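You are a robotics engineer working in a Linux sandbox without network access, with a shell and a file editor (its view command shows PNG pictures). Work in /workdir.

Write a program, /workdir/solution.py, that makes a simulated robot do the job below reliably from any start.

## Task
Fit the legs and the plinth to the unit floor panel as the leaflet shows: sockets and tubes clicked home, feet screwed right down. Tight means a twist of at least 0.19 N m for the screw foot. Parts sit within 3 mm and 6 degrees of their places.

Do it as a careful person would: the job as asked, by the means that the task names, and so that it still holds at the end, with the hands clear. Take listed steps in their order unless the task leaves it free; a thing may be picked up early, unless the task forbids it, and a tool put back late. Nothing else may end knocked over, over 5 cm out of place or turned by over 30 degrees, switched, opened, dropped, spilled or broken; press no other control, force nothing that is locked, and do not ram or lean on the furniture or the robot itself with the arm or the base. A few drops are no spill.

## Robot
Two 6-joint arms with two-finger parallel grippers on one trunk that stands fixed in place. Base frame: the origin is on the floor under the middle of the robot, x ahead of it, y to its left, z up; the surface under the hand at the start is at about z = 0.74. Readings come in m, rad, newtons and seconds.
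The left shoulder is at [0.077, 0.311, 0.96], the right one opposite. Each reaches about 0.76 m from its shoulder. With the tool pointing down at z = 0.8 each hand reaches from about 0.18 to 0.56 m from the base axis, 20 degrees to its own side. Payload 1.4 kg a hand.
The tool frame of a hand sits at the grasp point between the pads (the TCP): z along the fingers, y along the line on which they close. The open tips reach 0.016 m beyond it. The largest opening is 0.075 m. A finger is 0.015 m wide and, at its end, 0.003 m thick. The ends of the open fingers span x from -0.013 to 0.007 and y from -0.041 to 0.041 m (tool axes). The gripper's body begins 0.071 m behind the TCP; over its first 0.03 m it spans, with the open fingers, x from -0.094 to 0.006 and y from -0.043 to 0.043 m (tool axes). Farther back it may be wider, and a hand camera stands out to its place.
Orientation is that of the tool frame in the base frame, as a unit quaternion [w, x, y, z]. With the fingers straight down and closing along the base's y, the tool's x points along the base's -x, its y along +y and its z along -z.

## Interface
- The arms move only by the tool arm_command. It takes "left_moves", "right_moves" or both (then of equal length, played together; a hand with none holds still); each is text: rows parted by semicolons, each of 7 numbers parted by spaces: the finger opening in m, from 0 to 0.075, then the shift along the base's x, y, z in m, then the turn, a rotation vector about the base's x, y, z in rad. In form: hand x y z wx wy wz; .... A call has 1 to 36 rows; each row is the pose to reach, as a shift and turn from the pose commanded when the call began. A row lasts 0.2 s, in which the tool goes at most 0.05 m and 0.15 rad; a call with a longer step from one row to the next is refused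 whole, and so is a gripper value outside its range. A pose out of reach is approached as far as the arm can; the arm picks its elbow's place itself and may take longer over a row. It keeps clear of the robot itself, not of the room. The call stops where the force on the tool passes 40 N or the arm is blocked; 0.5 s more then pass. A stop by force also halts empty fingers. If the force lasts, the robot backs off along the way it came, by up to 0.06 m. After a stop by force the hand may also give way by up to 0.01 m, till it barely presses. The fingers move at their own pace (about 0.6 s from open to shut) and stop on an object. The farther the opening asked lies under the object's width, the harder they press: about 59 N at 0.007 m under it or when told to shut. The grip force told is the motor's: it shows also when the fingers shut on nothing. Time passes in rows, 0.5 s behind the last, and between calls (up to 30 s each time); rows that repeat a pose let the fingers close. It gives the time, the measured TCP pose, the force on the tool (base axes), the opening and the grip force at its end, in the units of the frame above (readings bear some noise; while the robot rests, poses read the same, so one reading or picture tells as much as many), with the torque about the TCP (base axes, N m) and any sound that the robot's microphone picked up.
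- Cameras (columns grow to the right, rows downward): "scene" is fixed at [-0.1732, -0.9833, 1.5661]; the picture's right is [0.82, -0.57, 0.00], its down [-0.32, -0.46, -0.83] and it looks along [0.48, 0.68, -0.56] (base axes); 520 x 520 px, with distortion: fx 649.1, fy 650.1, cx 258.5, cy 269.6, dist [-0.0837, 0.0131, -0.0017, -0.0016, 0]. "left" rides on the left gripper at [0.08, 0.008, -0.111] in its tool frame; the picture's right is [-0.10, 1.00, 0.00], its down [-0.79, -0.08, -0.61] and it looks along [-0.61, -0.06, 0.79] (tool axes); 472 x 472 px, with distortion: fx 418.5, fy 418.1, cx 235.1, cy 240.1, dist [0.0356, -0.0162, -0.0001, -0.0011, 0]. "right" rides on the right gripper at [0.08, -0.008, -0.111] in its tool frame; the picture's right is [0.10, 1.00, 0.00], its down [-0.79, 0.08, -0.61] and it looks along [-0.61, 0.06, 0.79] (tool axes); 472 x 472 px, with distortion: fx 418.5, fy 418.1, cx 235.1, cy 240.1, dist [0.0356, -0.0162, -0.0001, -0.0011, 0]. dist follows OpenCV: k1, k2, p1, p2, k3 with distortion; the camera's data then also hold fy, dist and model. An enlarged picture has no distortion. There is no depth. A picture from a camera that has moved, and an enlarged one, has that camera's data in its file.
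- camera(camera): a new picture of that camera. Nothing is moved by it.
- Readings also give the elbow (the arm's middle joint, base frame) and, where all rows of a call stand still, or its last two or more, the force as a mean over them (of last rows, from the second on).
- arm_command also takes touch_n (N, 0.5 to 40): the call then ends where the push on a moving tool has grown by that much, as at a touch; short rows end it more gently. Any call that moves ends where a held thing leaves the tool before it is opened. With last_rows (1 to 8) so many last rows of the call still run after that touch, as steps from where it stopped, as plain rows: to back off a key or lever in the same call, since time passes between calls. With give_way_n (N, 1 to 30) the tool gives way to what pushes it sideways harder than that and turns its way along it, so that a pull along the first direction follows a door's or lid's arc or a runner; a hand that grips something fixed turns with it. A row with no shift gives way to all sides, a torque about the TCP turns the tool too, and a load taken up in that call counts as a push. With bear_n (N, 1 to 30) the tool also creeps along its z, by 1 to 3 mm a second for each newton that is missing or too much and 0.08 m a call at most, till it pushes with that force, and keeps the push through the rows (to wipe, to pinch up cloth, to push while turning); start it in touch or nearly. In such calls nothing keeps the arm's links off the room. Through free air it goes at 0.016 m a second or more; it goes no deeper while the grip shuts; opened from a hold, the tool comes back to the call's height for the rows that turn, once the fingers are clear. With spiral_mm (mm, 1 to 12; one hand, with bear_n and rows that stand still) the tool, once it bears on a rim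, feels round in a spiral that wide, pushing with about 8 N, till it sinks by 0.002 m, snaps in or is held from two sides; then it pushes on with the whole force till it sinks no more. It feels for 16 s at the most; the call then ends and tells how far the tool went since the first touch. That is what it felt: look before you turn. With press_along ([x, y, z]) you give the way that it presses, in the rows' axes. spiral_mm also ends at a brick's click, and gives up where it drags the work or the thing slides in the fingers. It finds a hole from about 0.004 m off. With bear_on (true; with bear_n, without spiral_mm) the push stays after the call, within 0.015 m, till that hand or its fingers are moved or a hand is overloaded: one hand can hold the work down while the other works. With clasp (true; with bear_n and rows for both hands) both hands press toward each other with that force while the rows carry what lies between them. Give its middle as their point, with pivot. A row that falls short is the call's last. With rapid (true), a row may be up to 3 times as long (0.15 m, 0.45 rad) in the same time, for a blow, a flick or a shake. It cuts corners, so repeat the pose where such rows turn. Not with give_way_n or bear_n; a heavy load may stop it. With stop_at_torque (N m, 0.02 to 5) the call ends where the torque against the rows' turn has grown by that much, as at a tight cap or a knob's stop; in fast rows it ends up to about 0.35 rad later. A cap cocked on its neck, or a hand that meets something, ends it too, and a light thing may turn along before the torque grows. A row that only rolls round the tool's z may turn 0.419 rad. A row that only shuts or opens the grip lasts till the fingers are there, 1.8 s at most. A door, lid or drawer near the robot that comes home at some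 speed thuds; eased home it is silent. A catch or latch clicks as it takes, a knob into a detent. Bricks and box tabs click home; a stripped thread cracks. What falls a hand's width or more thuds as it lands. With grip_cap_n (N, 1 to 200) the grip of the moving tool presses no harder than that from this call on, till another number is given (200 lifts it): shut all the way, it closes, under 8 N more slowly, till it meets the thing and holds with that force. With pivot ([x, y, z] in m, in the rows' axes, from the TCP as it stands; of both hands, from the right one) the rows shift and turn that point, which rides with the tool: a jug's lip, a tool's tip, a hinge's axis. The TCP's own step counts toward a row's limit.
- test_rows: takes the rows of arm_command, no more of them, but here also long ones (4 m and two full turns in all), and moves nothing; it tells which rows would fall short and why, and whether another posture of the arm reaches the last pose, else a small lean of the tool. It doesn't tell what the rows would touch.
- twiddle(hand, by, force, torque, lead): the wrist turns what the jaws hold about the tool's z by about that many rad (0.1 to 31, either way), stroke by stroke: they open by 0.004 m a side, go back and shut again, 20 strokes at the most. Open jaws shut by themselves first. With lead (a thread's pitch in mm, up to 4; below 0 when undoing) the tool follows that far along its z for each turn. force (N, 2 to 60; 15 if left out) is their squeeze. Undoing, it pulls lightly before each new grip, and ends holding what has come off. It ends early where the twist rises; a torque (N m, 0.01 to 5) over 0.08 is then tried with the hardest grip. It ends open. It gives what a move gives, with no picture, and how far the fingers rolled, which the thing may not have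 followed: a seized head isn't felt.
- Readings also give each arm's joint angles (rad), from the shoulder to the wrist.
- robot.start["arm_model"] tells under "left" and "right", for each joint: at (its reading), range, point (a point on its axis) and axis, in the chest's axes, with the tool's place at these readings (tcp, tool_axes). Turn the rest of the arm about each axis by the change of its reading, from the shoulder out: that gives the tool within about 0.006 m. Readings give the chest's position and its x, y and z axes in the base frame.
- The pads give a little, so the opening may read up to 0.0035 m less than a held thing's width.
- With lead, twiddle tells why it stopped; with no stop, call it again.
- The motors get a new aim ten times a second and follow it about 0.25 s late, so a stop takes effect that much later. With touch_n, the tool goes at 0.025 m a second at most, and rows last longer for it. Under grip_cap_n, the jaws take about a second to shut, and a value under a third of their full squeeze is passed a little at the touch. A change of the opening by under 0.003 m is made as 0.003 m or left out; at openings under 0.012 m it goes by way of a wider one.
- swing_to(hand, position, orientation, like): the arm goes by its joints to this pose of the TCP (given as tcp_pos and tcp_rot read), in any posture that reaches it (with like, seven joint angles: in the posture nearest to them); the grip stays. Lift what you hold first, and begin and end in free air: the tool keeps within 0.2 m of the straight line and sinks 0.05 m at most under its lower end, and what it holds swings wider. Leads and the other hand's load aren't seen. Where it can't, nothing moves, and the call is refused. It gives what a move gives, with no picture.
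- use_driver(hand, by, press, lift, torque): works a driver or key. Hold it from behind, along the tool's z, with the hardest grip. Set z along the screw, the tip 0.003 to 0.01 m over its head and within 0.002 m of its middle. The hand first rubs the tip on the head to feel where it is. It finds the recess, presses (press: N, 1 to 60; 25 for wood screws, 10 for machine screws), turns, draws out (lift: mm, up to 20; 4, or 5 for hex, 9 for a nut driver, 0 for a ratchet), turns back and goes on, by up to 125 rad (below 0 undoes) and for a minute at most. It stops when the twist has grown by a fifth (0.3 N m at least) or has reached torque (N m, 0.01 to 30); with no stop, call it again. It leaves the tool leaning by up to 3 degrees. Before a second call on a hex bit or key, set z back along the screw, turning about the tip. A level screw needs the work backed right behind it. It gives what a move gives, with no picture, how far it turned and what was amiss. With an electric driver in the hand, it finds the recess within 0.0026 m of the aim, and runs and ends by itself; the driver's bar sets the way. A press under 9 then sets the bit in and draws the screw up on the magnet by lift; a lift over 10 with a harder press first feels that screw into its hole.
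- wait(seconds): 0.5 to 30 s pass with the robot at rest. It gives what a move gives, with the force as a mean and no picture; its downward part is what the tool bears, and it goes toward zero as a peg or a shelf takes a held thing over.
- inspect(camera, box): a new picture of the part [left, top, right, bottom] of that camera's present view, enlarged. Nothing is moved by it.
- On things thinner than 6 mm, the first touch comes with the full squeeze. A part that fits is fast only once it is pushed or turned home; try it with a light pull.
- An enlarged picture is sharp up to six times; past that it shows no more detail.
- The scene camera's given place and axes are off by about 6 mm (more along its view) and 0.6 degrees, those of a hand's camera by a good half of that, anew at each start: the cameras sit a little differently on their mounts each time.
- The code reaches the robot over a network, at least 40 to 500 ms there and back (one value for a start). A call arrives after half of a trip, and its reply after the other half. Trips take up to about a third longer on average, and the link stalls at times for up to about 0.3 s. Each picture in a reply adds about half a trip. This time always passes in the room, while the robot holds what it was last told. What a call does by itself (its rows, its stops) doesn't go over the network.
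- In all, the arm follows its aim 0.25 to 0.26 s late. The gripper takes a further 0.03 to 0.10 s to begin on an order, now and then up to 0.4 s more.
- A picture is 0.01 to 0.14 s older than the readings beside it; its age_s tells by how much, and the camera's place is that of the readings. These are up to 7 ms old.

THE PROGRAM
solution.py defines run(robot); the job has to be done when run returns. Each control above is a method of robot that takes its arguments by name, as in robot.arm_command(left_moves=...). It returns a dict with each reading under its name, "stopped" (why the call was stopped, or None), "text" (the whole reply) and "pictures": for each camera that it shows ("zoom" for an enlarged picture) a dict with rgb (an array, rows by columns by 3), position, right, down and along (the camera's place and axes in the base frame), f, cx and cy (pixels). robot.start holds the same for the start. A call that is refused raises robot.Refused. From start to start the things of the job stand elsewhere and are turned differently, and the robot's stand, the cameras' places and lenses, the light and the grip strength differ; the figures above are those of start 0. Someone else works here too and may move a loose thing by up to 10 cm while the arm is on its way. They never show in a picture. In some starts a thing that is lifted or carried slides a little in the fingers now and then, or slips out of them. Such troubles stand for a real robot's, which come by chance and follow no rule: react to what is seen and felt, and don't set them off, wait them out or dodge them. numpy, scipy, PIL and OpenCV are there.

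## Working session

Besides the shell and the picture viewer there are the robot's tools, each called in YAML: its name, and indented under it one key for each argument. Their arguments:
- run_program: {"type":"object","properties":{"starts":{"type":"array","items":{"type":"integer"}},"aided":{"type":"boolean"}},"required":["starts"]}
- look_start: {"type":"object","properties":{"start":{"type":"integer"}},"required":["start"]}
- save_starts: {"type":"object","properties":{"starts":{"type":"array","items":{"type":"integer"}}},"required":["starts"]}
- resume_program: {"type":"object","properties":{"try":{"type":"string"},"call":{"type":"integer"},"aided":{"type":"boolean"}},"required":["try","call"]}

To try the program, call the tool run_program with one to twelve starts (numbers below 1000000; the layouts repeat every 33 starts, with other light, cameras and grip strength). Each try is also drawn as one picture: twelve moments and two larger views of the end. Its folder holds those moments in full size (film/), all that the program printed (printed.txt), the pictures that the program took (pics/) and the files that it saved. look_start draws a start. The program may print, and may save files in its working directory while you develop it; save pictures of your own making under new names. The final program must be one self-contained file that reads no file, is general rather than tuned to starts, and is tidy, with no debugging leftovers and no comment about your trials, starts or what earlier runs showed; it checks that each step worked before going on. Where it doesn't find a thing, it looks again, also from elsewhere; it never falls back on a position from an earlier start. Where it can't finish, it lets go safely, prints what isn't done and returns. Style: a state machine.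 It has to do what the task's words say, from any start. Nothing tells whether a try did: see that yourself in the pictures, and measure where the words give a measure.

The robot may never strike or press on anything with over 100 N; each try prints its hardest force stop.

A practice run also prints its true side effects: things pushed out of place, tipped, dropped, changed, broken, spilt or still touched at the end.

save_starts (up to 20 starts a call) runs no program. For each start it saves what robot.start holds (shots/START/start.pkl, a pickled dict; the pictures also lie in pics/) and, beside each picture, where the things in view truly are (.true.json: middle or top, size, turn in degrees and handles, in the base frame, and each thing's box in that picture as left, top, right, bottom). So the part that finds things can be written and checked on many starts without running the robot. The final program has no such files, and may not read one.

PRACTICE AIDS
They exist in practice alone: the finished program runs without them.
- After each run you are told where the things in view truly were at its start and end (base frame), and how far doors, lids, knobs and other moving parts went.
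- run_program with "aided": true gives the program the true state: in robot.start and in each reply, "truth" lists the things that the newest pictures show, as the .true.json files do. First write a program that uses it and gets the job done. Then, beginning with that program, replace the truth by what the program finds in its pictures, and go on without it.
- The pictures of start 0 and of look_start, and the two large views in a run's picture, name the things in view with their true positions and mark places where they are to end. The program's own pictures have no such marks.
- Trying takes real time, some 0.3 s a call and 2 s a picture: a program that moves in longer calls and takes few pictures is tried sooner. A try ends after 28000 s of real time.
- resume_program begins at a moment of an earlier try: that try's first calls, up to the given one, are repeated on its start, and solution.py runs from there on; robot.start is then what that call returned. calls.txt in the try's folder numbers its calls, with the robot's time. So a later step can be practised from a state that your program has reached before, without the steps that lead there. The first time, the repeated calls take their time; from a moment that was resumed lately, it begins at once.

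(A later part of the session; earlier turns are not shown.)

```bash
cd /workdir && cat src/90_job.py
```

```text
# ---------------------------------------------------------------- the job

STEPS = [(kind, hole) for kind, count in ((SOCKET, 4), (TUBE, 4), (CLIP, 2), (FOOT, 4), (PLINTH, 1)) for hole in range(count)]
MOST_PLANS, MOST_SETBACKS = 14, 7


class Job:
    """A state machine: each state is a method that returns the name of the next."""

    def __init__(self, robot):
        self.rig = Rig(robot)
        self.state, self.step = "calibrate", STEPS[0]
        self.move = self.dragging = self.carry = self.doubtful = None
        self.views, self.plans, self.setbacks = [], dict.fromkeys(STEPS, 0), dict.fromkeys(STEPS, 0)

    def advance(self):
        try:
            self.state = getattr(self, self.state)()
        except (Setback, self.rig.robot.Refused) as setback:
            print(f"{self.state}: {setback}")
            say("SETBACK", self.state, setback)  # dev
            if getattr(setback, "where", None) is not None:
                self.doubtful = setback.where
            self.setbacks[self.step] += 1
            self.state = "recover" if self.setbacks[self.step] < MOST_SETBACKS else "report" if self.state == "finish" else "finish"

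    def undone(self):
        return [step for step in STEPS if not any(part.home for part in self.rig.fitted(*step))]

    def calibrate(self):
        rig, unseen = self.rig, [Thing(UNSEEN, shift()), Thing(UNSEEN_WALL, shift())]
        rig.things, self.views = rig.things[:1] + unseen, []
        for arm in rig.arms:
            arm.opening = 0.012
            views = rig.sweep(arm)
            rig.balance(arm.name, views)
            self.views += views
        table = Map(0.005, TABLE + 0.018)
        panel = moved(table.match(table.wood(self.views), PANEL.pieces[0].half[:2], np.arange(0, 180, 4) * DEG)[1], table.height * UP)
        points = origin(panel) + np.column_stack(grid((-0.03, 0.02), (-0.05, 0, 0.05), [0]))
        for arm in rig.arms[::-1]:
            self.views += rig.tour(arm, varied(viewpoints(arm, points, (0.26, 0.42), rig.things, 3000, margin=0.012), 12))
        panel, errors = calibrate(rig.arms, self.views, panel)
        say("calibrated", origin(panel).round(3), round(heading(panel) / DEG), len(errors), np.percentile(errors, [50, 90]).round(1))  # dev
        rig.panel = Thing(PANEL, panel)
        rig.things = rig.obstacles(*unseen) + [rig.panel, Thing(ROOM, shift(*origin(rig.panel.pose)[:2], TABLE))]
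        self.table = (origin(rig.panel.pose)[:2] + (0.07, 0), (0.27, 0.64))
        return "survey"

    def survey(self):
        rig, unseen = self.rig, Thing(UNSEEN, shift())
        area = self.table if self.doubtful is None else (self.doubtful[:2], (0.17, 0.17))
        spots = Map(0.04, TABLE + 0.018, area[0], np.array(area[1]) - 0.02).points.reshape(-1, 3)
        rig.things.append(unseen)
        try:
            views = self.views + rig.cover(spots, self.views, 4, rig.arms)
        finally:
            rig.things.remove(unseen)
        former = [thing for thing in rig.things if thing.kind.tone not in (None, "wood") and not thing.seat
                  and np.all(np.abs(thing.middle[:2] - area[0]) < np.array(area[1]) - 0.04)]
        rig.things = rig.obstacles(*former) + (find_boards(views, area, rig.panel.pose) if self.views else [])
        wanted = {kind: sum(step[0] is kind for step in STEPS) - sum(thing.kind is kind for thing in rig.things) for kind, _ in STEPS}
        found = find_things(views, area, rig.things, wanted, former, self.doubtful)
        for tube in (thing for thing in found if thing.kind is TUBE):
            tell_ends(tube, views, [thing for thing in found if thing is not tube])
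        say("survey", len(views), sum(wanted.values()) - len(found), "missing", [(thing.kind.name, round(lean_of(thing.pose) / DEG)) for thing in found])  # dev
        if KEEP and sum(wanted.values()) > len(found): dump((views, area, rig.things, wanted, found), f"survey_{SPY.n:04d}.pkl")  # dev
        rig.things += found
        self.views, self.doubtful = [], None
        return "choose"

    def choose(self):
        rig = self.rig
        if not self.undone():
            return "finish"
        self.step = kind, hole = self.undone()[0]
        self.plans[self.step] += 1
        if self.plans[self.step] > MOST_PLANS:
            return "finish"
        if rig.fitted(kind, hole):
            return "screw"
        if not rig.loose(kind):
            raise Setback(f"no {kind.name} is in sight")
        if kind is PLINTH:
            return "take_plinth"
        task = (rig.arms, rig.loose(kind), rig.seat(kind, hole), rig.panel.pose, rig.things)
        self.move = plan_move(*task, "source")
        self.dragging = None if self.move or kind is not TUBE else plan_drag(rig.arms, rig.loose(kind), rig.things)
        if self.dragging:
            return "drag"
        self.move = self.move or plan_move(*task, "cramped source")
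        if not self.move:
            raise Setback(f"no {kind.name} can be brought to its seat")
        say("MOVE", kind.name, hole, self.move.arm.name, self.move.part.middle.round(2), round(lean_of(self.move.part.pose) / DEG), "tilt", round(lean_of(self.move.part.pose @ self.move.grip @ spin("x", np.pi)) / DEG), "final" if self.move.final else ("rest", origin(self.move.goal).round(2), round(lean_of(self.move.goal) / DEG)), round(self.move.cost, 1))  # dev
        return "take"

    def drag(self):
        say("DRAG", self.dragging[0].name, origin(self.dragging[1]).round(3), origin(self.dragging[2]).round(3))  # dev
        drag(self.rig, *self.dragging)
        self.doubtful = origin(self.dragging[-1])
        return "survey"

    def take(self):
        if not take(self.rig, self.move):
            return "choose"
        return "insert" if self.move.final else "set_down"

    def set_down(self):
        set_down(self.rig, self.move.arm, None if self.move.final else self.move.goal)
        return "choose"

    def insert(self):
        rig, arm, (kind, hole) = self.rig, self.move.arm, self.step
        tool = best_tool(rig, arm, rig.seat(kind, hole), SEATS[kind][1] + HOVER, FUSSY)
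        if tool is None:
            return "set_down"
        say("  fitting tilt", round(lean_of(tool @ spin("x", np.pi)) / DEG))  # dev
        fitting = Fitting(rig, arm, hole, tool)
        fitting.feel_in()
        fitting.send_home()
        return "choose"

    def screw(self):
        arm = screw_down(self.rig, self.rig.fitted(*self.step)[0])
        self.rig.find_panel([arm])
        verdict(self.rig, arm, self.rig.fitted(*self.step)[0])  # dev
        return "choose"

    def take_plinth(self):
        plinth = self.rig.loose(PLINTH)[0]
        for hole in (0, 1):
            sight_clip(self.rig, hole)
        look_at_plinth(self.rig, plinth)
        self.carry = plan_carry(self.rig, plinth)
        say("CARRY", describe(self.carry))  # dev
        self.carry.take(plinth)
        if self.carry.final:
            return "hang_plinth"
        self.carry.set_down()
        return "choose"

    def hang_plinth(self):
        self.carry.hang()
        return "check_plinth"

    def check_plinth(self):
        rig, plinth = self.rig, self.carry.plinth
        for turn in range(5):
            misses = np.array([pin_miss(rig, peer_at_end(rig, hole), hole, plinth) for hole in (0, 1)])
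            eyes = np.array([place(inverse(rig.seat(*clip.seat)) @ clip.pose, EYE)[0] - EYE[0] for clip in rig.fitted(CLIP)])
            if norm(misses - eyes).max() > 0.007 or np.abs(misses[:, 1:]).max() > 0.004:
                raise Setback("the plinth's pins are not in the eyes", plinth.middle)
            if abs(misses[:, 0].mean()) < 0.0016 + 0.0002 * turn:
                plinth.seat, plinth.home = self.step, True
                return "choose"
            set_straight(rig, plinth)
        raise Setback("the plinth stays off its seat", plinth.middle)

    def recover(self):
        rig = self.rig
        if not rig.panel:
            return "calibrate"
        holders = [arm for arm in rig.arms if arm.load]
        again = self.setbacks[self.step] % 3 > 0
        if holders and holders[0].load.kind is PLINTH:
            if again and self.carry.final and len(holders) == len(self.carry.grips):
                return "hang_plinth"
            self.empty_hands()
            return "recover"
        for arm in rig.arms:
            rig.back_off(arm)
        rig.find_panel([arm for arm in rig.arms if not arm.load])
        if holders and again and self.move.final:
            return "insert"
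        self.empty_hands()
        return "choose" if holders else "survey"

    def empty_hands(self):
        for arm in self.rig.arms:
            if arm.load and arm.load.kind is PLINTH:
                self.carry.lower(self.carry.goal @ shift(0.02 * self.carry.final))
            elif arm.load:
                set_down(self.rig, arm)

    def finish(self):
        self.empty_hands()
        for arm in self.rig.arms:
            self.rig.back_off(arm)
        for arm in self.rig.arms:
            self.rig.park(arm)
        return "report"

    def report(self):
        names = [f"{kind.name} {hole + 1}" for kind, hole in self.undone()]
        print("not done: " + ", ".join(names) if names else "legs and plinth are fitted")
        say("END", names[:1], sum(self.setbacks.values()), "setbacks")  # dev
        return "done"


def run(robot):
    job = Job(robot)
    while job.state != "done":
        job.advance()
```

```bash
cd /workdir && cat src/30_things.py src/60_rig.py src/55_grips.py
```

```text
# ---------------------------------------------------------------- the things, as sets of convex pieces

class Piece:
    """A box in the frame of its thing, given in mm."""

    def __init__(self, xs, ys, zs):
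        bounds = np.array([xs, ys, zs]) / 1000
        self.centre, self.half = bounds.mean(1), np.abs(bounds[:, 1] - bounds[:, 0]) / 2
        self.corners = self.skin = self.centre + self.half * list(itertools.product((-1, 1), repeat=3))

    def beyond(self, offset):
        return offset - self.half

    def distance(self, points):
        beyond = self.beyond(np.abs(points - self.centre))
        return norm(np.maximum(beyond, 0)) + np.minimum(beyond.max(-1), 0)


class Drum(Piece):
    """An upright cylinder; foot and crown say how far in and how far along its two rims are cut back."""

    def __init__(self, radius, low, high, x=0, y=0, foot=(0.6, 0.6), crown=(0.6, 0.6)):
        super().__init__((x - radius, x + radius), (y - radius, y + radius), (low, high))
        around = np.c_[np.cos(np.arange(40) * np.pi / 20), np.sin(np.arange(40) * np.pi / 20)]
        rings = [(radius - foot[0], low), (radius, low + foot[1]), (radius, high - crown[1]), (radius - crown[0], high)]
        self.corners = np.vstack([np.c_[r * around + (x, y), np.full(40, z)] for r, z in rings]) / 1000
        self.skin = self.corners[40:120:5]

    def beyond(self, offset):
        return np.stack([norm(offset[..., :2]) - self.half[0], offset[..., 2] - self.half[2]], -1)


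class Kind:
    """A sort of thing. looks: the parts of it whose outlines show in pictures; rests: the tilts at which it lies still."""

    def __init__(self, name, tone, pieces, rests=(0,), looks=None):
        self.name, self.tone, self.pieces, self.rests, self.looks = name, tone, pieces, rests, looks or [self]
        self.corners = np.vstack([piece.corners for piece in pieces])
        self.middle = (self.corners.min(0) + self.corners.max(0)) / 2
        self.radius = norm(self.corners - self.middle).max()
        self.skin = np.vstack([piece.skin for piece in pieces])

    def resting(self, x, y, floor, yaw=0.0, tilt=0.0):
        """The pose on a floor, with the middle over x, y."""
        pose = spin("z", yaw) @ spin("y", tilt) @ shift(*-self.middle)
        return moved(pose, (x, y, floor - place(pose, self.corners)[:, 2].min()))


class Thing:
    def __init__(self, kind, pose):
        self.kind, self.pose = kind, pose
        self.seat, self.home, self.turned, self.vote = None, False, 0.0, 0.0

    @property
    def middle(self):
        return place(self.pose, self.kind.middle[None])[0]


# Panel: origin in the middle of its top, y to the plinth side. Socket: origin under the flange. Tube: origin at the
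# closed end. Foot: origin at the end of the thread. Clip: origin under the ring, y to the eye. Plinth: origin in the
# middle of its face's lower edge, pins toward -y.
HOLES = np.array([(-0.105, 0.048, 0), (0.105, 0.048, 0), (-0.105, -0.075, 0), (0.105, -0.075, 0)])
HOLE_RADIUS = 0.0075
PANEL = Kind("panel", "wood", [Piece((-150, 150), (-115, 115), (-18, 0))])
HOLDER = Kind("holder", "wood", [Piece((-80, 80), (-80, 80), (-22, 0))])
SOCKET = Kind("socket", "black", [Drum(7, -12, 0), Drum(28, 0, 3.2, foot=(0, 0), crown=(0, 0)),
                                  Drum(21.1, 3, 24, crown=(1, 1))], (0, 30, 109, 180))
TUBE = Kind("tube", "black", [Drum(16, 0, 100)], (0, 90))
FOOT = Kind("foot", "black", [Drum(11.9, 0, 16, foot=(1.8, 1.8)), Drum(16, 16, 27),
                              Drum(27.2, 26.5, 40, foot=(0.2, 0.2), crown=(7, 1.6))], (0, 59, 90, 180))
CLIP = Kind("clip", "grey", [Drum(20.8, 0, 16, foot=(0.2, 0.2), crown=(0.2, 0.2)), Piece((-5, 5), (19, 31), (0, 16)),
                             Drum(7.75, 0, 16, y=37, foot=(0.2, 0.2), crown=(0.2, 0.2))])
BRACKETS = Kind("brackets", "pale", [piece for x in (-105, 105) for piece in (
    Piece((x - 11, x + 11), (-1.5, 0), (38, 64)), Piece((x - 4.8, x + 4.8), (-14.3, 0), (41.5, 51)),
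    Drum(3, 26.3, 42, x, -9.5, foot=(1.2, 1.5)))])
BOARD = Kind("board", "navy", [Piece((-150, 150), (0, 16), (0, 120))])
PLINTH = Kind("plinth", "navy", BOARD.pieces + BRACKETS.pieces, looks=[BOARD, BRACKETS])
# How high over the panel each part sits when it is home, and how far it has then gone in.
SEATS = {SOCKET: (0.0, 0.012), TUBE: (0.0048, 0.0192), CLIP: (0.024, 0.0808), FOOT: (0.0888, 0.016)}
THREAD_LENGTH, THREAD_PITCH = 0.009, 0.003
PLINTH_SEAT = shift(y=0.0945)
PLATFORM = Kind("platform", None, [Piece((-110, 165), (-425, 425), (700, 835)), Drum(35, 830, 1600, x=-70),
                                   Drum(55, 830, 1000, 60, -300), Drum(55, 830, 1000, 60, 300)])
UNSEEN = Kind("unseen things", None, [Piece((150, 1100), (-800, 800), (700, 885)), Piece((640, 1100), (-800, 800), (700, 1100))])
UNSEEN_WALL = Kind("unseen wall", None, [Piece((-400, 1100), (590, 800), (700, 1600))])
ROOM = Kind("walls and leaflet", None, [Piece((-900, 700), (745, 900), (0, 900)), Piece((520, 700), (-900, 900), (0, 900)),
                                        Piece((295, 520), (-230, 230), (0, 80)), Piece((335, 520), (-230, 230), (0, 330))])
# ---------------------------------------------------------------- moving and looking

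class Rig:
    """Both arms with their cameras, and what is known of the things around them."""

    def __init__(self, robot):
        self.robot = robot
        self.arms = [Arm(name, robot.start) for name in ("right", "left")]
        self.casts = {"right": 0.3, "left": 0.3}
        self.frames = {name: picture["rgb"].shape[:2] for name, picture in robot.start["pictures"].items()}
        self.latest = {}
        self.panel, self.clicks = None, 0
        self.things = [Thing(PLATFORM, shift())]

    def other(self, arm):
        return self.arms[1 - self.arms.index(arm)]

    def obstacles(self, *left_out):
        return [thing for thing in self.things if thing not in left_out]

    def loose(self, kind):
        return [thing for thing in self.things if thing.kind is kind and thing.seat is None]

    def fitted(self, kind=None, hole=None):
        return [thing for thing in self.things if thing.seat and kind in (None, thing.kind) and hole in (None, thing.seat[1])]

    def seat(self, kind, hole):
        return self.panel.pose @ (PLINTH_SEAT if kind is PLINTH else shift(*HOLES[hole] + SEATS[kind][0] * UP))

    def place_panel(self, pose):
        """Takes a new pose of the panel, and with it of all that is fitted to it."""
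        change = shift(*origin(pose)[:2], self.panel.pose[2, 3]) @ spin("z", heading(pose)) @ inverse(self.panel.pose)
        for thing in [self.panel] + self.fitted():
            thing.pose = change @ thing.pose

    def resting(self, arm):
        return np.array([0.45 * arm.side, -0.2, 0.25, 1.35, 0, 0])

    def park(self, arm):
        if np.abs(arm.joints - self.resting(arm)).max() > 0.2:
            self.travel(arm, self.resting(arm), hold=0, alone=False)

    def move(self, paths, hold=2, **options):
        reply = drive(self.robot, paths, hold, **options)
        self.clicks += "snap" in reply["text"] or "click" in reply["text"]
        for arm in paths:
            if arm.load and arm.width < arm.held_width - 0.005:
                where, arm.load = origin(arm.tool), None
                raise Setback(f"a part slipped out of the {arm.name} hand", where)
        return reply

    def slide(self, arm, *tools, step=0.012, hold=2):
        """Goes straight from pose to pose."""
        path = np.vstack([glide(start, end, step) for start, end in zip((arm.tool,) + tools, tools)])
        return self.move({arm: arm.solve(path)[0]}, hold)

    def back_off(self, arm):
        """Draws the hand away from what it is close to."""
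        arm.push = None
        tools = way_out(arm.tool, LIFT)
        if clearance(arm, arm.joints, self.things, load=arm.load) < 0.015 and arm.solve(np.array(tools))[1].min() > 0:
            self.slide(arm, *tools)

    def set_jaws(self, openings, **options):
        for arm, opening in openings.items():
            arm.opening = opening
        reply = self.robot.arm_command(**{arm.name + "_moves": as_rows(arm.opening, np.zeros((1, 6))) for arm in openings},
                                       **options)
        for arm in openings:
            arm.note(reply)

    def travel(self, arm, goal, hold=2, alone=True):
        """Goes to the joint angles through free air, slowly at the end so that no joint coasts."""
        if alone:
            self.park(self.other(arm))
        for _ in range(3):
            path = route(arm, goal, self.things + [arm_as_thing(self.other(arm))])
            if path is None:
                self.back_off(arm)
                continue
            last_step = goal - np.vstack([arm.joints, path])[-2]
            if not self.move({arm: np.vstack([path[:-1], goal - np.outer((0.45, 0.15, 0), last_step)])}, hold)["stopped"]:
                return
        raise Setback(f"no free way for the {arm.name} arm")

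    def settle(self, arm, tool, within=0.0007):
        """Nudges the arm until the tool is at the pose."""
        for _ in range(3):
            miss = between(arm.tool, tool)
            if norm(miss[:3]) < within and norm(miss[3:]) < 12 * within:
                break
            self.move({arm: arm.solve(tool)[0]})

    def look(self, arm, at=None, field=0.14):
        """A picture by the arm's camera; or an enlarged one that spans so wide a field at a point."""
        box = np.array([0, 0, *self.frames[arm.name][::-1]])
        if at is not None:
            whole = self.latest[arm.name]
            seen = place(inverse(arm.tool @ arm.mount), at[None])[0]
            half = np.clip(whole.focal * field / 2 / seen[2], 45, box[2] / 2)
            middle = np.clip(whole.centre + whole.focal * seen[:2] / seen[2], half, box[2:] - half)
            box = np.r_[middle - half, middle + half].round()
        picture = self.robot.inspect(camera=arm.name, box=[int(edge) for edge in box])["pictures"]["zoom"]
        view = View(picture, arm, self.casts[arm.name])
        if at is None:
            self.latest[arm.name] = view
        else:
            view.white = whole.white
        return view

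    def can_travel(self, arm, goal):
        return route(arm, goal, self.things + [arm_as_thing(self.other(arm))]) is not None

    def tour(self, arm, postures):
        """A picture from each posture to which there is a way, nearest first."""
        postures, views = list(postures), []
        while postures:
            self.park(self.other(arm))
            goal = postures.pop(int(np.argmin([norm(joints - arm.joints) for joints in postures])))
            if self.can_travel(arm, goal):
                self.travel(arm, goal)
                views.append(self.look(arm))
        return views

    def peer(self, points, distances, facing=np.zeros(3)):
        """A picture by a free hand that shows as many of the points as can be, and looks about the given way."""
        options = []
        for arm in (arm for arm in self.arms if not arm.load):
            other = self.other(arm)
            things = self.things + [arm_as_thing(other, None if other.load else self.resting(other))]
            solid = [thing for thing in self.things if thing.kind.tone in ("black", "navy")] + things[-1:]
            for joints in viewpoints(arm, points, distances, things, 4000, margin=0.015)[:120]:
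                camera = arm.forward(joints) @ arm.mount
                merit = (self.latest[arm.name].would_show(camera, points, solid).mean() - 0.02 * norm(joints - arm.joints)
                         + 0.6 * unit(points.mean(0) - origin(camera)) @ facing)
                options.append((merit, arm, joints))
        for _, arm, joints in sorted(options, key=lambda option: -option[0])[:20]:
            if not self.other(arm).load:
                self.park(self.other(arm))
            if self.can_travel(arm, joints):
                self.travel(arm, joints, alone=False)
                return self.look(arm)
        raise Setback("no place to look from")

    def sweep(self, arm):
        """Pictures of the table ahead of the arm, from heights that are safe whatever stands there."""
        postures = []
        for bearing, out in itertools.product((-40, -10, 20), (0.24, 0.4)):
            tools = (shift(*arm.base[:2], 0.955) @ spin("z", bearing * DEG * arm.side) @ shift(out)
                     @ pointing(0, np.arange(-0.4, 0.5, 0.05)))
            joints, room = arm.solve(tools)
            postures.append(joints[np.argmax(room > 0.08)])
        return self.tour(arm, postures)

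    def cover(self, points, views, times, arms, worth=0.015, farthest=0.55):
        """More pictures, until each of the points has been seen from so many sides, or no picture is worth while."""
        options = [(view.arm, None, view.pose, view) for view in views]
        for arm in arms:
            sample = self.latest[arm.name]
            near = points[norm(points - arm.base) < 0.85]
            postures = viewpoints(arm, near, (0.22, farthest - 0.05), self.things, margin=0.015)[:250] if len(near) else []
            options += [(arm, joints, arm.forward(joints) @ arm.mount, sample) for joints in postures]
        rays = np.array([points - origin(pose) for _, _, pose, _ in options])
        solid = [thing for thing in self.things if thing.kind in (PLINTH, TUBE)]
        seen = np.array([sample.would_show(pose, points, solid) for _, _, pose, sample in options]) & (norm(rays) < farthest)
        rays, fresh, counts, chosen = rays / norm(rays)[..., None], seen.copy(), np.zeros(len(points)), []
        for turn in range(len(views) + 20):
            gains = fresh @ np.maximum(times - counts, 0)
            best = turn if turn < len(views) else int(np.argmax(gains))
            if turn >= len(views):
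                if gains[best] <= worth * len(points):
                    break
                chosen.append(options[best])
            counts += fresh[best]
            fresh &= ~(seen[best] & (np.sum(rays * rays[best], -1) > np.cos(15 * DEG)))
        return [view for arm in arms for view in self.tour(arm, [joints for own, joints, _, _ in chosen if own is arm])]

    def find_panel(self, arms):
        """Takes the panel's pose afresh from wide views."""
        half, views = PANEL.pieces[0].half[:2], []
        table = Map(0.004, TABLE + 0.018, origin(self.panel.pose), (0.33, 0.33))
        for around, times, least in ((0.0, 1, 0.78), (0.0, 2, 0.7), (0.1, 2, 0.45)):
            points = np.column_stack(grid(*np.linspace(-half - around, half + around, 6).T, [0]))
            views += self.cover(place(self.panel.pose, points), views, times, arms, 0.08)
            rough = table.match(table.wood(views), half, heading(self.panel.pose) + np.arange(-40, 41, 2) * DEG)[1]
            options = []
            for start, favour in ((self.panel.pose, 0.05), (moved(rough, table.height * UP), 0)):
                legs = [Thing(part.kind, start @ inverse(self.panel.pose) @ part.pose) for part in self.fitted()]
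                found = Thing(PANEL, Fit(views, PANEL, start, [0.01, 0.01, 0, 0, 0, 0.04], (16, 10, 6, 4, 3), legs).pose)
                options.append((agreement(found, views, legs) + favour, found))
            quality, found = max(options, key=lambda option: option[0])
            say("  find_panel", len(views), (between(self.panel.pose, found.pose) * 1e3).round(1), [round(option[0], 2) for option in options])  # dev
            for view in views: keep(f"wide{views.index(view)}", view, [found])  # dev
            if quality > least:
                return self.place_panel(found.pose)
        raise Setback("the panel is not in sight")

    def balance(self, name, views):
        self.casts[name] = colour_cast(views)
        for view in views:
            view.cast = self.casts[name]
# ---------------------------------------------------------------- grips, and the moves that bring a part to its seat

PAD = np.array([-0.003, 0.0, 0.008])
YAWS = spin("z", np.arange(0, 360, 10) * DEG)
LIFT = 0.02
HOVER = 0.008
FUSSY = 5.0
DRAG_OPENING = 0.056
GENTLE, FIRM = 6, 200
# The tilts at which a part may be left for a new grip. A foot that leans only a little rights itself.
LEANING_RESTS = {SOCKET: (30, 109), TUBE: (90,), CLIP: (), FOOT: (12, 59, 90)}


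def across(heights, tilts, width):
    """Grips that close across a thing's axis at these heights: tool poses, the thing's widths, and the squeezes."""
    heights, tilts = np.broadcast_arrays(heights, tilts)
    return shift(z=heights) @ pointing(0, tilts * DEG) @ shift(*-PAD), np.full(len(tilts), width), np.full(len(tilts), FIRM)


def by_the_rim():
    """The same for grips on both faces of a foot's plate. They reach far, as the hand can lie low on its side.

    The plate is a wedge, so the fingers go in up to the neck and squeeze gently.
    """
    tilts, rolls = grid((72, 66), (-90, 90))
    poses = shift(-0.011, 0, 0.0332) @ pointing(0, tilts * DEG) @ spin("z", rolls * DEG) @ shift(0.003, 0, -0.016)
    return poses, np.full(len(tilts), 0.02), np.full(len(tilts), GENTLE)


def grips_on(kind):
    """The grips on a kind of part, in its frame; the poses are laid out as turns about its axis by styles."""
    slight, steep, under = np.arange(-40, 61, 5), np.arange(70, 121, 10), np.arange(130, 231, 10)
    raised = 0.003 * np.minimum(np.abs(slight) / 25, 1)
    if kind is SOCKET:
        families = [across(0.0225 + raised, slight, 0.042), across(0.016, np.r_[steep, -steep, -50, -60], 0.042),
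                    across(0.004, under, 0.056)]
    elif kind is TUBE:
        families = [across(*grid([0.025, 0.05, 0.075], np.arange(0, 360, 10)), 0.032)]
    elif kind is CLIP:
        families = [across(0.0115 + raised, slight, 0.042)]
    else:
        families = [across(0.032, np.r_[slight, steep, -steep, -50, -60], 0.055), across(0.028, under, 0.055), by_the_rim()]
    poses, widths, squeezes = (np.concatenate(column) for column in zip(*families))
    return YAWS[:, None] @ poses, widths, squeezes


GRIPS = {kind: grips_on(kind) for kind in SEATS}


def opening_for(width):
    return np.minimum(width + np.minimum(0.022, 0.78 * width), OPEN)


def way_out(tools, rise):
    """The tool poses above, along the faces of the pads, and farther out, to look from."""
    up = unit(UP - axis_of(tools, "y") * tools[..., 2, 1:2])
    back = up - axis_of(tools, "z")
    risen = moved(tools, rise * up)
    return risen, moved(risen, 0.04 * back / np.maximum(norm(back), 0.1)[..., None])


def effort(arm, tools, rise, things, openings, fussy=1.0, spare=1.0):
    """How awkward it is to work at the tool poses and to come and go; infinite where there is too little to spare."""
    costs = np.full(tools.shape[:-2], np.inf)
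    able = (arm.solve(tools)[1] > 0.03 * spare) & (tools[..., 2, 2] < 0)
    tools, openings = tools[able], np.broadcast_to(openings, able.shape)[able]
    joints, room = arm.solve(np.array([tools, *way_out(tools, rise)]))
    room, balls = room.min(0), balls_of(arm, joints, openings)
    below = room_around(*balls, [thing for thing in things if thing.kind.tone == "wood"]).min(0)
    beside = room_around(*balls, [thing for thing in things if thing.kind.tone != "wood"], 0).min(0)
    stretch = np.maximum(-0.72 - joints[0, :, 2], 0)
    cost = (fussy * (lean_of(tools @ spin("x", np.pi)) ** 2 + 3 * tools[:, 2, 1] ** 2) + 5 * (fussy - 1) * stretch ** 2
            + 0.1 * norm(joints[0, :, 4:]) ** 2 + 0.03 / np.maximum(room, 0.01)
            + 2 * np.maximum(1 - below / 0.008, 0) ** 2 + 2 * np.maximum(1 - beside / 0.011, 0) ** 2)
    costs[able] = np.where((room > 0.03 * spare) & (np.minimum(below, beside) > 0.004 * spare - 0.003), cost, np.inf)
    return costs


class Station:
    """A pose at which a part is taken or left, with the effort of each grip (arms by turns by styles).

    role: "seat", "rest", "source", or "cramped source", where the fingers open only a little wider than the part and
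    may brush its neighbours. Gentle grips are a last resort, and do not serve at a seat.
    """

    def __init__(self, arms, part, things, role):
        self.pose, self.final, cramped = part.pose, role == "seat", role == "cramped source"
        rise, fussy = (SEATS[part.kind][1] + HOVER, FUSSY) if self.final else (LIFT, 1.0)
        grips, widths, squeezes = GRIPS[part.kind]
        self.openings = widths + 0.011 if cramped else opening_for(widths)
        self.taking = np.where(squeezes == FIRM, 0, np.inf if self.final else 1.5) + [
            effort(arm, part.pose @ grips, rise, things + [part], self.openings - 0.003 * cramped, fussy, 1 - 0.7 * cramped)
            for arm in arms]
        self.leaving = self.taking if part.kind is CLIP else self.taking.min(1, keepdims=True) + lean_of(part.pose)


class Move:
    """The easiest way to bring a part from one station to another in one grip."""

    def __init__(self, arms, part, start, end):
        costs = start.taking + end.leaving
        hand, turn, style = np.unravel_index(np.argmin(costs), costs.shape)
        grips, widths, squeezes = GRIPS[part.kind]
        self.grip, self.width, self.squeeze, self.opening = grips[turn, style], widths[style], squeezes[style], start.openings[style]
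        self.cost, self.arm, self.part, self.goal, self.final = costs.min(), arms[hand], part, end.pose, end.final


def free_spots(arms, panel, things):
    """A few places on the panel and on the table where there is room to leave a part."""
    x, y = grid(np.arange(-0.14, 0.2, 0.02), np.arange(-0.6, 0.61, 0.02))
    spots = np.c_[x + panel[0, 3], y + panel[1, 3], np.full(len(x), TABLE)]
    inward = np.min(PANEL.pieces[0].half[:2] - np.abs(place(inverse(panel), spots)[:, :2]), 1)
    spots[inward > 0.055, 2] = panel[2, 3]
    room = np.full(len(spots), 0.09)
    for thing in things:
        heights = (0.005, 0.03) if thing.kind is not PANEL else (0.012,)
        gaps = np.min([piece.distance(place(inverse(thing.pose), spots + height * UP))
                       for piece in thing.kind.pieces for height in heights], 0)
        room = np.minimum(room, np.where((thing.kind is PANEL) & (inward > 0.055), 1, gaps))
    room[norm(spots[:, None] - place(panel, HOLES)).min(1) < 0.045] = 0
    wishes = [(0.4, 0.0)] + [arm.base[:2] + (out, 0) for arm in arms for out in (0.3, 0.48)]
    best = {int(np.argmax(np.where(room > 0.04, 4 * room - norm(spots[:, :2] - wish), -9))) for wish in wishes}
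    return [spots[k] for k in sorted(best) if room[k] > 0.04]


def rests_at(kind, spots, tilts):
    """Poses in which a part may be left at the spots."""
    return [kind.resting(*spot, turn * DEG, tilt * DEG) for spot in spots for tilt in tilts
            for turn in (range(0, 360, 60) if kind is CLIP or tilt % 180 else [0])]


def plan_move(arms, parts, seat, panel, things, role):
    """The first move of the easiest way to bring one of the parts to the seat, by way of rests where need be; or None."""
    kind = parts[0].kind
    goal = Station(arms, Thing(kind, seat), things, "seat")
    starts = [Station(arms, part, [thing for thing in things if thing is not part], role) for part in parts]
    stations, onward, ways = [goal], [0.0], []
    spots = free_spots(arms, panel, things)
    for tilts, enough in (((), 0.0), ((0,), 1.8), (LEANING_RESTS[kind], 4.0)):
        if ways and ways[0][0] < goal.leaving.min() + enough:
            break
        stations += [Station(arms, Thing(kind, pose), things, "rest") for pose in rests_at(kind, spots, tilts)]
        steps = np.array([[np.min(start.taking + end.leaving) + 0.7 for end in stations] for start in stations])
        onward = np.append(0, np.full(len(stations) - 1, np.inf))
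        for _ in range(3):
            onward = np.minimum(onward, (steps + onward).min(1))
        moves = [(Move(arms, part, start, end), rest) for part, start in zip(parts, starts) for end, rest in zip(stations, onward)]
        ways = sorted(((move.cost + rest, move) for move, rest in moves if move.cost + rest < np.inf), key=lambda way: way[0])
    return ways[0][1] if ways else None


def plan_drag(arms, tubes, things):
    """The easiest way to draw a lying tube sideways with the open fingers held high, from where they can't get round it:
    the arm, and its tool poses at the start and the end; or None."""
    ways = []
    for tube, arm, sign in itertools.product(tubes, arms, (1, -1)):
        others = [thing for thing in things if thing is not tube]
        by = 0.025 * sign * np.cross(UP, axis_of(tube.pose, "z"))
        line = place(tube.pose, np.outer(np.linspace(0, 0.1, 11), UP))
        before, after = (room_around(line + share * by, 0.0, others, 0)[()] for share in (0, 1))
        if lean_of(tube.pose) > 1 and after > before + 0.008:
            tilts, turns = grid(np.arange(-20, 51, 10) * DEG, (0, np.pi))
            along = np.arctan2(*axis_of(tube.pose, "z")[1::-1])
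            starts = shift(*tube.middle + 0.017 * UP) @ pointing(along + turns, tilts) @ shift(*-PAD)
            ends = moved(starts, 1.5 * by)
            costs = sum(effort(arm, tools, LIFT, others, DRAG_OPENING, spare=0.3) for tools in (starts, ends)) - 50 * after
            ways.append((costs.min(), arm, starts[np.argmin(costs)], ends[np.argmin(costs)]))
    best = min(ways, key=lambda way: way[0], default=(np.inf,))
    return best[1:] if best[0] < np.inf else None
```

```bash
cd /workdir && cat src/45_finding.py src/75_screwing.py src/70_handling.py
```

```text
# ---------------------------------------------------------------- finding the loose things

SEARCHES = {"navy": (0.007, (0.06,), [PLINTH]), "black": (0.0025, (0.018, 0.07), [SOCKET, TUBE, FOOT]),
            "grey": (0.002, (0.011,), [CLIP])}
CLIP_HOLE = Kind("hole", None, [Drum(15, 14, 16)])


def find_boards(views, area, panel):
    """The wooden holders beside the panel, as boxes."""
    table = Map(0.004, TABLE + 0.02, *area)
    beside = PANEL.pieces[0].distance(place(inverse(panel), table.points)) > 0.008
    wood = cv2.morphologyEx((beside & (table.wood(views) > 0.2)).astype(np.uint8), cv2.MORPH_OPEN, np.ones((3, 3)))
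    boards = []
    for contour in cv2.findContours(wood, cv2.RETR_EXTERNAL, cv2.CHAIN_APPROX_SIMPLE)[0]:
        (column, row), (wide, long), angle = cv2.minAreaRect(contour)
        x, y = 500 * table.cell * (np.array([long, wide]) + 1)
        pose = shift(table.xs[0] + row * table.cell, table.ys[0] + column * table.cell, TABLE + 0.022) @ spin("z", -angle * DEG)
        if x * y > 400 and max(x, y) < 120 and pose[0, 3] < panel[0, 3] + 0.28:
            if min(x, y) > 55:
                boards.append(Thing(HOLDER, Fit(views, HOLDER, pose, [0.005, 0.005, 0, 0, 0, 0.03], (10, 6, 4, 3)).pose))
            else:
                boards.append(Thing(Kind("stand", "wood", [Piece((-x, x), (-y, y), (-22, 11))]), pose))
    return boards


def past_edge(board, point):
    """How far outside the board's top the point lies, seen from above."""
    return np.max(np.abs(place(inverse(board.pose), point[None])[0, :2]) - board.kind.pieces[0].half[:2])


def in_front(things, view, point):
    """The things that may hide the point in the view or be taken for what stands there."""
    eye = origin(view.pose)
    before = point + (eye - point) * 0.03 / max(eye[2] - TABLE, 0.03)
    return [thing for thing in things if thing.kind.tone in ("black", "grey") or thing.kind is PLATFORM
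            or thing.kind is PLINTH and norm(thing.middle - eye) < norm(point - eye) + 0.05
            or thing.kind.tone == "wood" and 0.015 < past_edge(thing, point) and past_edge(thing, before) < 0.015]


def spots_of(tone, views, area, things):
    """Points at which most views show that tone, the clearest first."""
    cell, heights, _ = SEARCHES[tone]
    spots = []
    for height in heights:
        table, total, count = Map(1.6 * cell, TABLE + height, *area), 0.0, 1.0
        for view in views:
            rgb, seen = table.lay(view, in_front(things, view, origin(view.pose)))
            weight = seen * np.minimum(0.45 / norm(table.points - origin(view.pose)), 1.3) ** 3
            total, count = total + weight * view.evidence(rgb, tone), count + weight
        votes = (total / count).astype(np.float32)
        votes = cv2.GaussianBlur(np.maximum(votes, 0), (0, 0), 3.5 if tone == "grey" else 2)
        peaks = (votes == cv2.dilate(votes, np.ones((11, 11)))) & (votes > (0.3 if tone == "black" else 0.08))
        spots += list(zip(votes[peaks], table.points[peaks]))
    return [point for _, point in sorted(spots, key=lambda spot: -spot[0])]


def best_views(views, points, things, count=5):
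    """The nearest views that show most of the points, from different sides."""
    solid, middle = [thing for thing in things if thing.kind is PLINTH], points.mean(0)
    shares = [view.would_show(view.pose, points, solid).mean() for view in views]
    chosen, rays = [], []
    for share, view in sorted(zip(shares, views), key=lambda pair: norm(middle - origin(pair[1].pose)) - 0.5 * pair[0]):
        ray = (middle - origin(view.pose)) / norm(middle - origin(view.pose))
        if len(chosen) < count and share > 0.4 and all(ray @ other < np.cos(8 * DEG) for other in rays):
            chosen, rays = chosen + [view], rays + [ray]
    return chosen


def floors_at(point, things):
    """The heights of what a thing near the point may lie on: the table, or the top of a board."""
    floors, inside = [], False
    for board in (thing for thing in things if thing.kind.tone == "wood"):
        beyond = past_edge(board, point)
        floors, inside = floors + [board.pose[2, 3]] * int(beyond < 0.01), inside or beyond < -0.02
    return floors + [TABLE] * (not inside)


def guesses(kind, point, floors):
    """The ways in which a thing of that kind may lie at the point, each as a list of its turns."""
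    for floor, tilt in itertools.product(floors, kind.rests):
        turns = {PLINTH: range(-150, 30, 5), CLIP: range(0, 360, 15)}.get(kind, [0])
        if tilt % 180:
            turns = range(0, 180, 12) if kind is TUBE else range(0, 360, 20)
        yield [Thing(kind, kind.resting(*point[:2], floor, turn * DEG, tilt * DEG)) for turn in turns]
        if floor > TABLE and not tilt and kind in (SOCKET, FOOT):
            yield [Thing(kind, kind.resting(*point[:2], floor - 2 * kind.pieces[0].half[2]))]


def freedom(thing, far=0.01):
    """How far a thing that lies still may be off its pose, for a Fit."""
    turns = thing.kind.tone != "black" or 0.2 < lean_of(thing.pose) < np.pi - 0.2
    return [far, far, far / 5 * (thing.kind is not TUBE), 0.015, 0.015, 0.12 * turns]


def agreement(thing, views, things, unseen=0.0):
    """The share of a thing's outline that lies on edges in the views, each of which may be a little off.

    unseen: the share that is presumed where the views show next to nothing of it.
    """
    fits = [Fit([view], thing.kind, thing.pose, [0.004, 0.004, 0.002] + [0.01] * 3, (14, 8, 4, 3),
                in_front(things, view, thing.middle)) for view in views]
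    shown = sum(fit.shown for fit in fits)
    return (sum(fit.matched for fit in fits) + unseen * max(80 - shown, 0)) / max(shown, 80)


def identify(tone, point, views, things):
    """The thing of that tone at the point, and how well it agrees with the views."""
    cell, _, kinds = SEARCHES[tone]
    views = best_views(views, point + cell * np.array(list(itertools.product((-6, 6), (-14, 0, 14), (0,)))), things)
    patch, layers = Map(cell, point[2], point, (48 * cell,) * 2), []
    for view in views:
        rgb, seen = patch.lay(view, in_front(things, view, point))
        layers.append(np.pad(seen * view.evidence(rgb, tone), 14).astype(np.float32))
    leeway = np.ones((2 * round(0.005 / cell) + 1,) * 2)

    def matched(guess):
        scores = 0.0
        for view, layer in zip(views, layers):
            stencil = patch.shadow(view, [guess]).astype(np.float32)
            if guess.kind is CLIP:
                stencil *= 1 - patch.shadow(view, [Thing(CLIP_HOLE, guess.pose)])
            slant = (view.pose[2, 3] - point[2]) / norm(origin(view.pose) - point)
            own = slant * cv2.matchTemplate(layer, stencil, cv2.TM_CCORR)
            scores = scores + 0.2 * own + 0.8 * cv2.dilate(own, leeway)
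        by = (np.array(np.unravel_index(np.argmax(scores), scores.shape)) - 14) * cell
        return scores.max(), Thing(guess.kind, moved(guess.pose, (*by, 0)))

    ranked = []
    for kind in kinds * (len(views) > 1):
        for turns in guesses(kind, point, floors_at(point, things)):
            ranked += sorted(map(matched, turns), key=lambda entry: -entry[0])[:1 + (len(kinds) == 1)]
    ranked.sort(key=lambda entry: -entry[0])
    best = (0.0, None)
    for score, thing in ranked[:5]:
        if score > max(0.85 * ranked[0][0], 30):
            near = [other for other in things if other.kind.tone == "black" and norm(other.middle - point) < 0.2]
            reaches = (40, 30, 20, 14, 10, 6) if thing.kind is PLINTH else (10, 6)
            thing.pose = Fit(views, thing.kind, thing.pose, freedom(thing, 4 * cell), reaches, near).pose
            best = max(best, (agreement(thing, views, things) * score / ranked[0][0], thing), key=lambda b: b[0])
    return best


def overlaps(thing, things):
    points = place(thing.pose, np.array([piece.centre for piece in thing.kind.pieces]))
    return any(piece.distance(place(inverse(other.pose), points)).min() < 0.006
               for other in things if other.kind.tone in ("black", "grey", "navy") for piece in other.kind.pieces)


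def find_things(views, area, known, wanted, former, doubtful):
    """The things in an area (middle and half size) beside the known ones; wanted: at most so many of each kind.

    Of the former things, those that still show in their places are kept; one at the doubtful point must show clearly.
    """
    found = []

    def lacking(kind):
        return wanted[kind] > sum(thing.kind is kind for thing in found)

    def admit(quality, thing, least):
        if quality > least and lacking(thing.kind) and not overlaps(thing, known + found):
            found.append(thing)

    qualities = [agreement(thing, best_views(views, place(thing.pose, thing.kind.skin), known), known, 0.4)
                 * (0.6 if doubtful is not None and norm(thing.middle - doubtful) < 0.04 else 1) for thing in former]
    say("  former", [(thing.kind.name, round(q, 2)) for q, thing in zip(qualities, former)])  # dev
    for quality, thing in zip(qualities, former):
        admit(quality, thing, 0.55)
    for tone, (_, _, kinds) in SEARCHES.items():
        for least in (0.75, 0.6, 0.3 if tone == "navy" else 0.42):
            for point in spots_of(tone, views, area, known + found)[:24] if any(map(lacking, kinds)) else ():
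                if any(map(lacking, kinds)) and not overlaps(Thing(CLIP_HOLE, shift(*point - 0.015 * UP)), known + found):
                    admit(*identify(tone, point, views, known + found), least)
    for quality, thing in zip(qualities, former):
        admit(quality, thing, 0.22)
    return found


def tell_ends(tube, views, things):
    """Votes on which end of the tube is the open one, dark inside. Returns whether its pose had to be reversed."""
    inside = 0.004 * np.column_stack(grid(range(-2, 3), range(-2, 3), [0]))
    for view, (sign, length) in itertools.product(views, ((1, 0.1), (-1, 0.0))):
        end = origin(tube.pose @ shift(z=length))
        ray = origin(view.pose) - end
        facing = sign * ray @ axis_of(tube.pose, "z") / norm(ray)
        if facing > 0.3 and view.would_show(view.pose, end[None], things)[0]:
            fit = Fit([view], TUBE, tube.pose, [0.004, 0.004, 0.002, 0.02, 0.02, 0.02], (14, 8, 4, 2))
            light = view.tones(view.sample(view.project(place(fit.pose @ shift(z=length), inside))[None]))[0]
            darkness = np.clip((0.13 - np.percentile(light, 30)) / 0.04, -0.5, 1)
            tube.vote += sign * darkness * facing / norm(ray) * (fit.share > 0.5)
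    say("  ends", tube.middle.round(2), round(tube.vote, 1))  # dev
    reversed_ = tube.vote < 0
    if reversed_:
        tube.pose, tube.vote = tube.pose @ shift(z=0.1) @ spin("x", np.pi), -tube.vote
    return reversed_
# ---------------------------------------------------------------- screwing a foot down

TIGHT = 0.19
WRIST_FRICTION = 0.17


def plan_strokes(rig, foot):
    """The arm, the grip and the number of steps of YAWS by which it can turn the foot clockwise from there."""
    grips = GRIPS[FOOT][0]
    styles = np.flatnonzero(lean_of(grips[0] @ spin("x", np.pi)) < 46 * DEG)
    able = Station(rig.arms, foot, rig.obstacles(foot), "rest").taking[..., styles] < 2.0
    runs = np.cumprod([np.roll(able, k, 1) for k in range(20)], 0).sum(0) - 1
    merit = np.log(np.maximum(runs, 0.01)) - 2 * lean_of(grips[0, styles] @ spin("x", np.pi)) ** 2
    hand, turn, style = np.unravel_index(np.argmax(merit), merit.shape)
    if runs[hand, turn, style] < 1:
        raise Setback("the foot cannot be reached for turning")
    return rig.arms[hand], grips[turn, styles[style]], runs[hand, turn, style] * 10 * DEG


def swivel(rig, arm, foot, grip, start, end, pace, **options):
    """Takes the hand round the foot's axis. Returns the angle reached, and whether the twist stopped it."""
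    angles = np.linspace(start, end, int(abs(end - start) / pace) + 2)[1:]
    reply = rig.move({arm: arm.solve(foot.pose @ spin("z", angles) @ grip)[0]}, **options)
    if "crack" in reply["text"]:
        print("a thread cracked")
    reached = end + wrapped(heading(inverse(foot.pose) @ arm.tool @ inverse(grip)) - end)
    return reached, bool(reply["stopped"])


def try_twist(rig, arm, foot, grip, start):
    """Leans on the foot by small turns, for as long as it offers resistance. Returns the angle reached."""
    angle = start
    for ahead in np.arange(2, 20, 1.5):
        angle = swivel(rig, arm, foot, grip, angle, start - ahead * DEG, 2 * DEG)[0]
        foot.home = arm.torque[2] > WRIST_FRICTION + 1.5 * TIGHT
        say("  check", arm.torque, round(-angle / DEG, 1), foot.home)  # dev
        if foot.home or ahead > 3 and arm.torque[2] < WRIST_FRICTION + 0.02:
            break
    return angle


def turn_on(rig, arm, foot, grip, stroke):
    """One stroke with the foot held, slow toward the end of the thread. Returns the angle reached."""
    free, angle = 2 * np.pi * (THREAD_LENGTH / THREAD_PITCH - 0.12) - foot.turned, 0.0
    while angle > 10 * DEG - stroke and not foot.home:
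        fast = free + angle > 10 * DEG
        end, pace, limit = (min(stroke, free), 7 * DEG, 0.5) if fast else (min(stroke, 12 * DEG - angle), 2.5 * DEG, 0.25)
        before, (angle, stopped) = angle, swivel(rig, arm, foot, grip, angle, -end, pace, stop_at_torque=limit)
        say("  stroke", round(-angle / DEG), "of", round(foot.turned / DEG), stopped, arm.torque, ((origin(arm.tool @ inverse(grip)) - origin(foot.pose)) * 1e3).round(1))  # dev
        if stopped or arm.torque[2] > WRIST_FRICTION + 0.05:
            angle = try_twist(rig, arm, foot, grip, angle)
        if angle > before - DEG:
            break
    return angle


def screw_down(rig, foot):
    """Turns the foot stroke by stroke until it resists with more than the twist asked for. Returns the arm used."""
    arm, grip, stroke = plan_strokes(rig, foot)
    say("  strokes", arm.name, round(stroke / DEG), "tilt", round(lean_of(grip @ spin("x", np.pi)) / DEG))  # dev
    arm.opening = OPEN
    rig.travel(arm, arm.solve(way_out(foot.pose @ grip, LIFT)[1])[0])
    view, tube = rig.look(arm), rig.fitted(TUBE, foot.seat[1])[0]
    fit = best_fit([view], FOOT, foot.pose, [0.003, 0.003, 0.0007, 0.002, 0.002, 0],
                   [thing for thing in rig.obstacles(foot, tube) if thing.kind.tone == "black"])
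    say("  foot", (between(foot.pose, fit.pose) * 1e3).round(1), fit.matched, round(fit.share, 2))  # dev
    keep("foot", view, [Thing(FOOT, fit.pose)])  # dev
    if fit.share > 0.45:
        rig.place_panel(moved(rig.panel.pose, origin(fit.pose) - origin(foot.pose)))
    reach_for(rig, arm, foot.pose @ grip)
    while not foot.home:
        rig.settle(arm, foot.pose @ grip, 0.0025)
        arm.push = np.zeros(6)
        rig.set_jaws({arm: 0.0})
        if arm.width < 0.02:
            rig.things.remove(foot)
            let_go(rig, arm, OPEN, LIFT)
            raise Setback("the foot is not in its tube", tube.middle)
        if abs(arm.width - 0.0535) > 0.004 or foot.turned > 4 * np.pi * THREAD_LENGTH / THREAD_PITCH:
            let_go(rig, arm, OPEN, LIFT)
            raise Setback("the foot does not screw down")
        arm.push = np.r_[-3 * UP, np.cross(origin(foot.pose) - origin(arm.tool), -3 * UP)]
        angle = turn_on(rig, arm, foot, grip, stroke - 6 * DEG)
        foot.turned -= angle
        left = max(THREAD_LENGTH - THREAD_PITCH * foot.turned / (2 * np.pi), 0) * (not foot.home)
        foot.pose[2, 3] = rig.seat(*foot.seat)[2, 3] + left
        rig.set_jaws({arm: OPEN})
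        arm.push = None
        if not foot.home:
            swivel(rig, arm, foot, grip, angle, 0.0, 7 * DEG)
    rig.slide(arm, *way_out(arm.tool, LIFT))
    return arm
# ---------------------------------------------------------------- taking and leaving a part

def relocate(rig, view, part):
    """Takes the part's pose from a close view."""
    others = in_front(rig.obstacles(part), view, part.middle)
    fit = best_fit([view], part.kind, part.pose, freedom(part, 0.004), others)
    if part.kind is CLIP:
        turned = [Fit([view], CLIP, fit.pose @ spin("z", turn * DEG), freedom(part, 0.004), (10, 6, 3, 2), others)
                  for turn in range(20, 360, 20)]
        fit = max([fit] + turned, key=lambda other: other.matched + 6 * (other is fit))
    say("  relocate", part.kind.name, (between(part.pose, fit.pose) * 1e3).round(0), fit.matched, round(fit.share, 2))  # dev
    keep("relocate", view, [Thing(part.kind, fit.pose)])  # dev
    if fit.share < (0.45 if part.kind.tone == "black" else 0.3):
        raise Setback(f"the {part.kind.name} is not where it was", part.middle)
    part.pose = fit.pose


def sight_load(rig, arm):
    """Takes a picture, and from it how the load sits in the fingers."""
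    view, load = rig.look(arm), arm.load
    others = [thing for thing in rig.things if thing.kind.tone == load.kind.tone]
    fit = best_fit([view], load.kind, view.tool @ load.pose, [0.002] * 3 + [0.02] * 3, others, origin(view.tool))
    say("  in hand", (between(view.tool @ load.pose, fit.pose) * 1e3).round(1), fit.matched, round(fit.share, 2))  # dev
    keep("hand", view, [Thing(load.kind, fit.pose)])  # dev
    if fit.share > 0.3:
        load.pose = inverse(view.tool) @ fit.pose
    return view


def reach_for(rig, arm, tool):
    """Lowers the open hand to the pose, where it may brush something."""
    above = way_out(tool, LIFT)[0]
    for _ in range(3):
        rig.slide(arm, above)
        rig.settle(arm, above, 0.003)
        arm.push = np.zeros(6)
        rig.slide(arm, tool, step=0.007)
        rig.settle(arm, tool, 0.002)
        say("  reach", (between(tool, arm.tool) * 1e3).round(1))  # dev
        if norm(origin(tool) - origin(arm.tool)) < 0.0045:
            return
        rig.slide(arm, way_out(arm.tool, LIFT)[0], hold=0)
        arm.push = None
    raise Setback(f"something is in the {arm.name} hand's way", origin(tool))


def take(rig, move):
    """Picks the part up. Returns False, with the part left alone, if a close look calls for another plan."""
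    arm, part = move.arm, move.part
    arm.opening = move.opening
    rig.travel(arm, arm.solve(way_out(part.pose @ move.grip, LIFT)[1])[0])
    view, planned = rig.look(arm), part.pose
    relocate(rig, view, part)
    change, tool = between(planned, part.pose), part.pose @ move.grip
    if (part.kind is TUBE and tell_ends(part, [view], rig.obstacles(part)) or norm(change[:3]) > 0.008
            or norm(change[3:]) > 12 * DEG or arm.solve(tool)[1] < 0.005):
        return False
    reach_for(rig, arm, tool)
    rig.set_jaws({arm: 0.0}, grip_cap_n=int(move.squeeze))
    say("  shut", round(arm.width, 4), (between(tool, arm.tool) * 1e3).round(1), arm.force)  # dev
    if not move.width - 0.006 < arm.width < move.width + 0.004:
        let_go(rig, arm, move.opening, LIFT)
        raise Setback(f"the {part.kind.name} was missed", part.middle)
    aside = inverse(arm.tool) @ tool
    aside[1, 3] = 0.0
    rig.things.remove(part)
    arm.load, arm.held_width, part.pose = part, arm.width, aside @ inverse(move.grip)
    risen = moved(arm.tool, (LIFT + 0.005) * UP)
    rig.slide(arm, risen, hold=0)
    arm.push = None
    rig.slide(arm, way_out(risen, 0)[1])
    sight_load(rig, arm)
    return True


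def drag(rig, arm, start, end):
    """Draws a thing along between the open fingers."""
    arm.opening = DRAG_OPENING
    rig.travel(arm, arm.solve(way_out(start, LIFT)[1])[0])
    reach_for(rig, arm, start)
    rig.slide(arm, end, step=0.003)
    let_go(rig, arm, DRAG_OPENING, LIFT)


def let_go(rig, arm, opening, rise):
    """Opens the fingers and draws the hand clear."""
    arm.load = None
    rig.set_jaws({arm: opening}, grip_cap_n=FIRM)
    risen, out = way_out(arm.tool, rise)
    rig.slide(arm, risen, hold=0)
    arm.push = None
    rig.slide(arm, out)


def best_tool(rig, arm, poses, rise, fussy):
    """The easiest tool pose that puts the load at one of the poses, turned about its axis if it is round; or None."""
    turns = YAWS[:1] if arm.load.kind is CLIP else spin("z", np.arange(0, 360, 5) * DEG)
    tools = (np.reshape(poses, (-1, 1, 4, 4)) @ turns @ inverse(arm.load.pose)).reshape(-1, 4, 4)
    costs = effort(arm, tools, rise, rig.things, opening_for(arm.held_width), fussy, 0.2)
    return tools[np.argmin(costs)] if np.isfinite(costs).any() else None


def set_down(rig, arm, rest=None):
    """Leaves the load at a pose in which it rests; or else wherever and however that is easiest.

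    If the fingers stand out below it, it is let go from a little higher.
    """
    part = arm.load
    anywhere = rests_at(part.kind, free_spots(rig.arms, rig.panel.pose, rig.things), (0,) + LEANING_RESTS[part.kind])
    for gap, rests in itertools.product((0, 0.004, 0.01), (rest, anywhere)):
        tool = None if rests is None else best_tool(rig, arm, shift(z=gap) @ np.reshape(rests, (-1, 4, 4)), LIFT, 1.0)
        if tool is not None:
            break
    else:
        raise Setback(f"no place for the {part.kind.name}")
    rest = moved(tool @ part.pose, -gap * UP)
    rig.travel(arm, arm.solve(way_out(tool, LIFT)[1])[0])
    sight_load(rig, arm)
    tool = moved(rest, gap * UP) @ inverse(part.pose)
    rig.slide(arm, moved(tool, LIFT * UP), moved(tool, 0.01 * UP))
    arm.push = np.zeros(6)
    rig.slide(arm, moved(tool, -0.004 * UP), step=0.004)
    say("  down", (between(tool, arm.tool) * 1e3).round(1), arm.force)  # dev
    part.pose = moved(rest, (origin(arm.tool @ part.pose) - origin(rest)) * (1, 1, 0))
    if part.kind is FOOT and lean_of(rest) < 20 * DEG:
        part.pose = FOOT.resting(*origin(part.pose)[:2], place(rest, FOOT.corners)[:, 2].min())
    rig.things.append(part)
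    let_go(rig, arm, opening_for(arm.held_width), LIFT)
```

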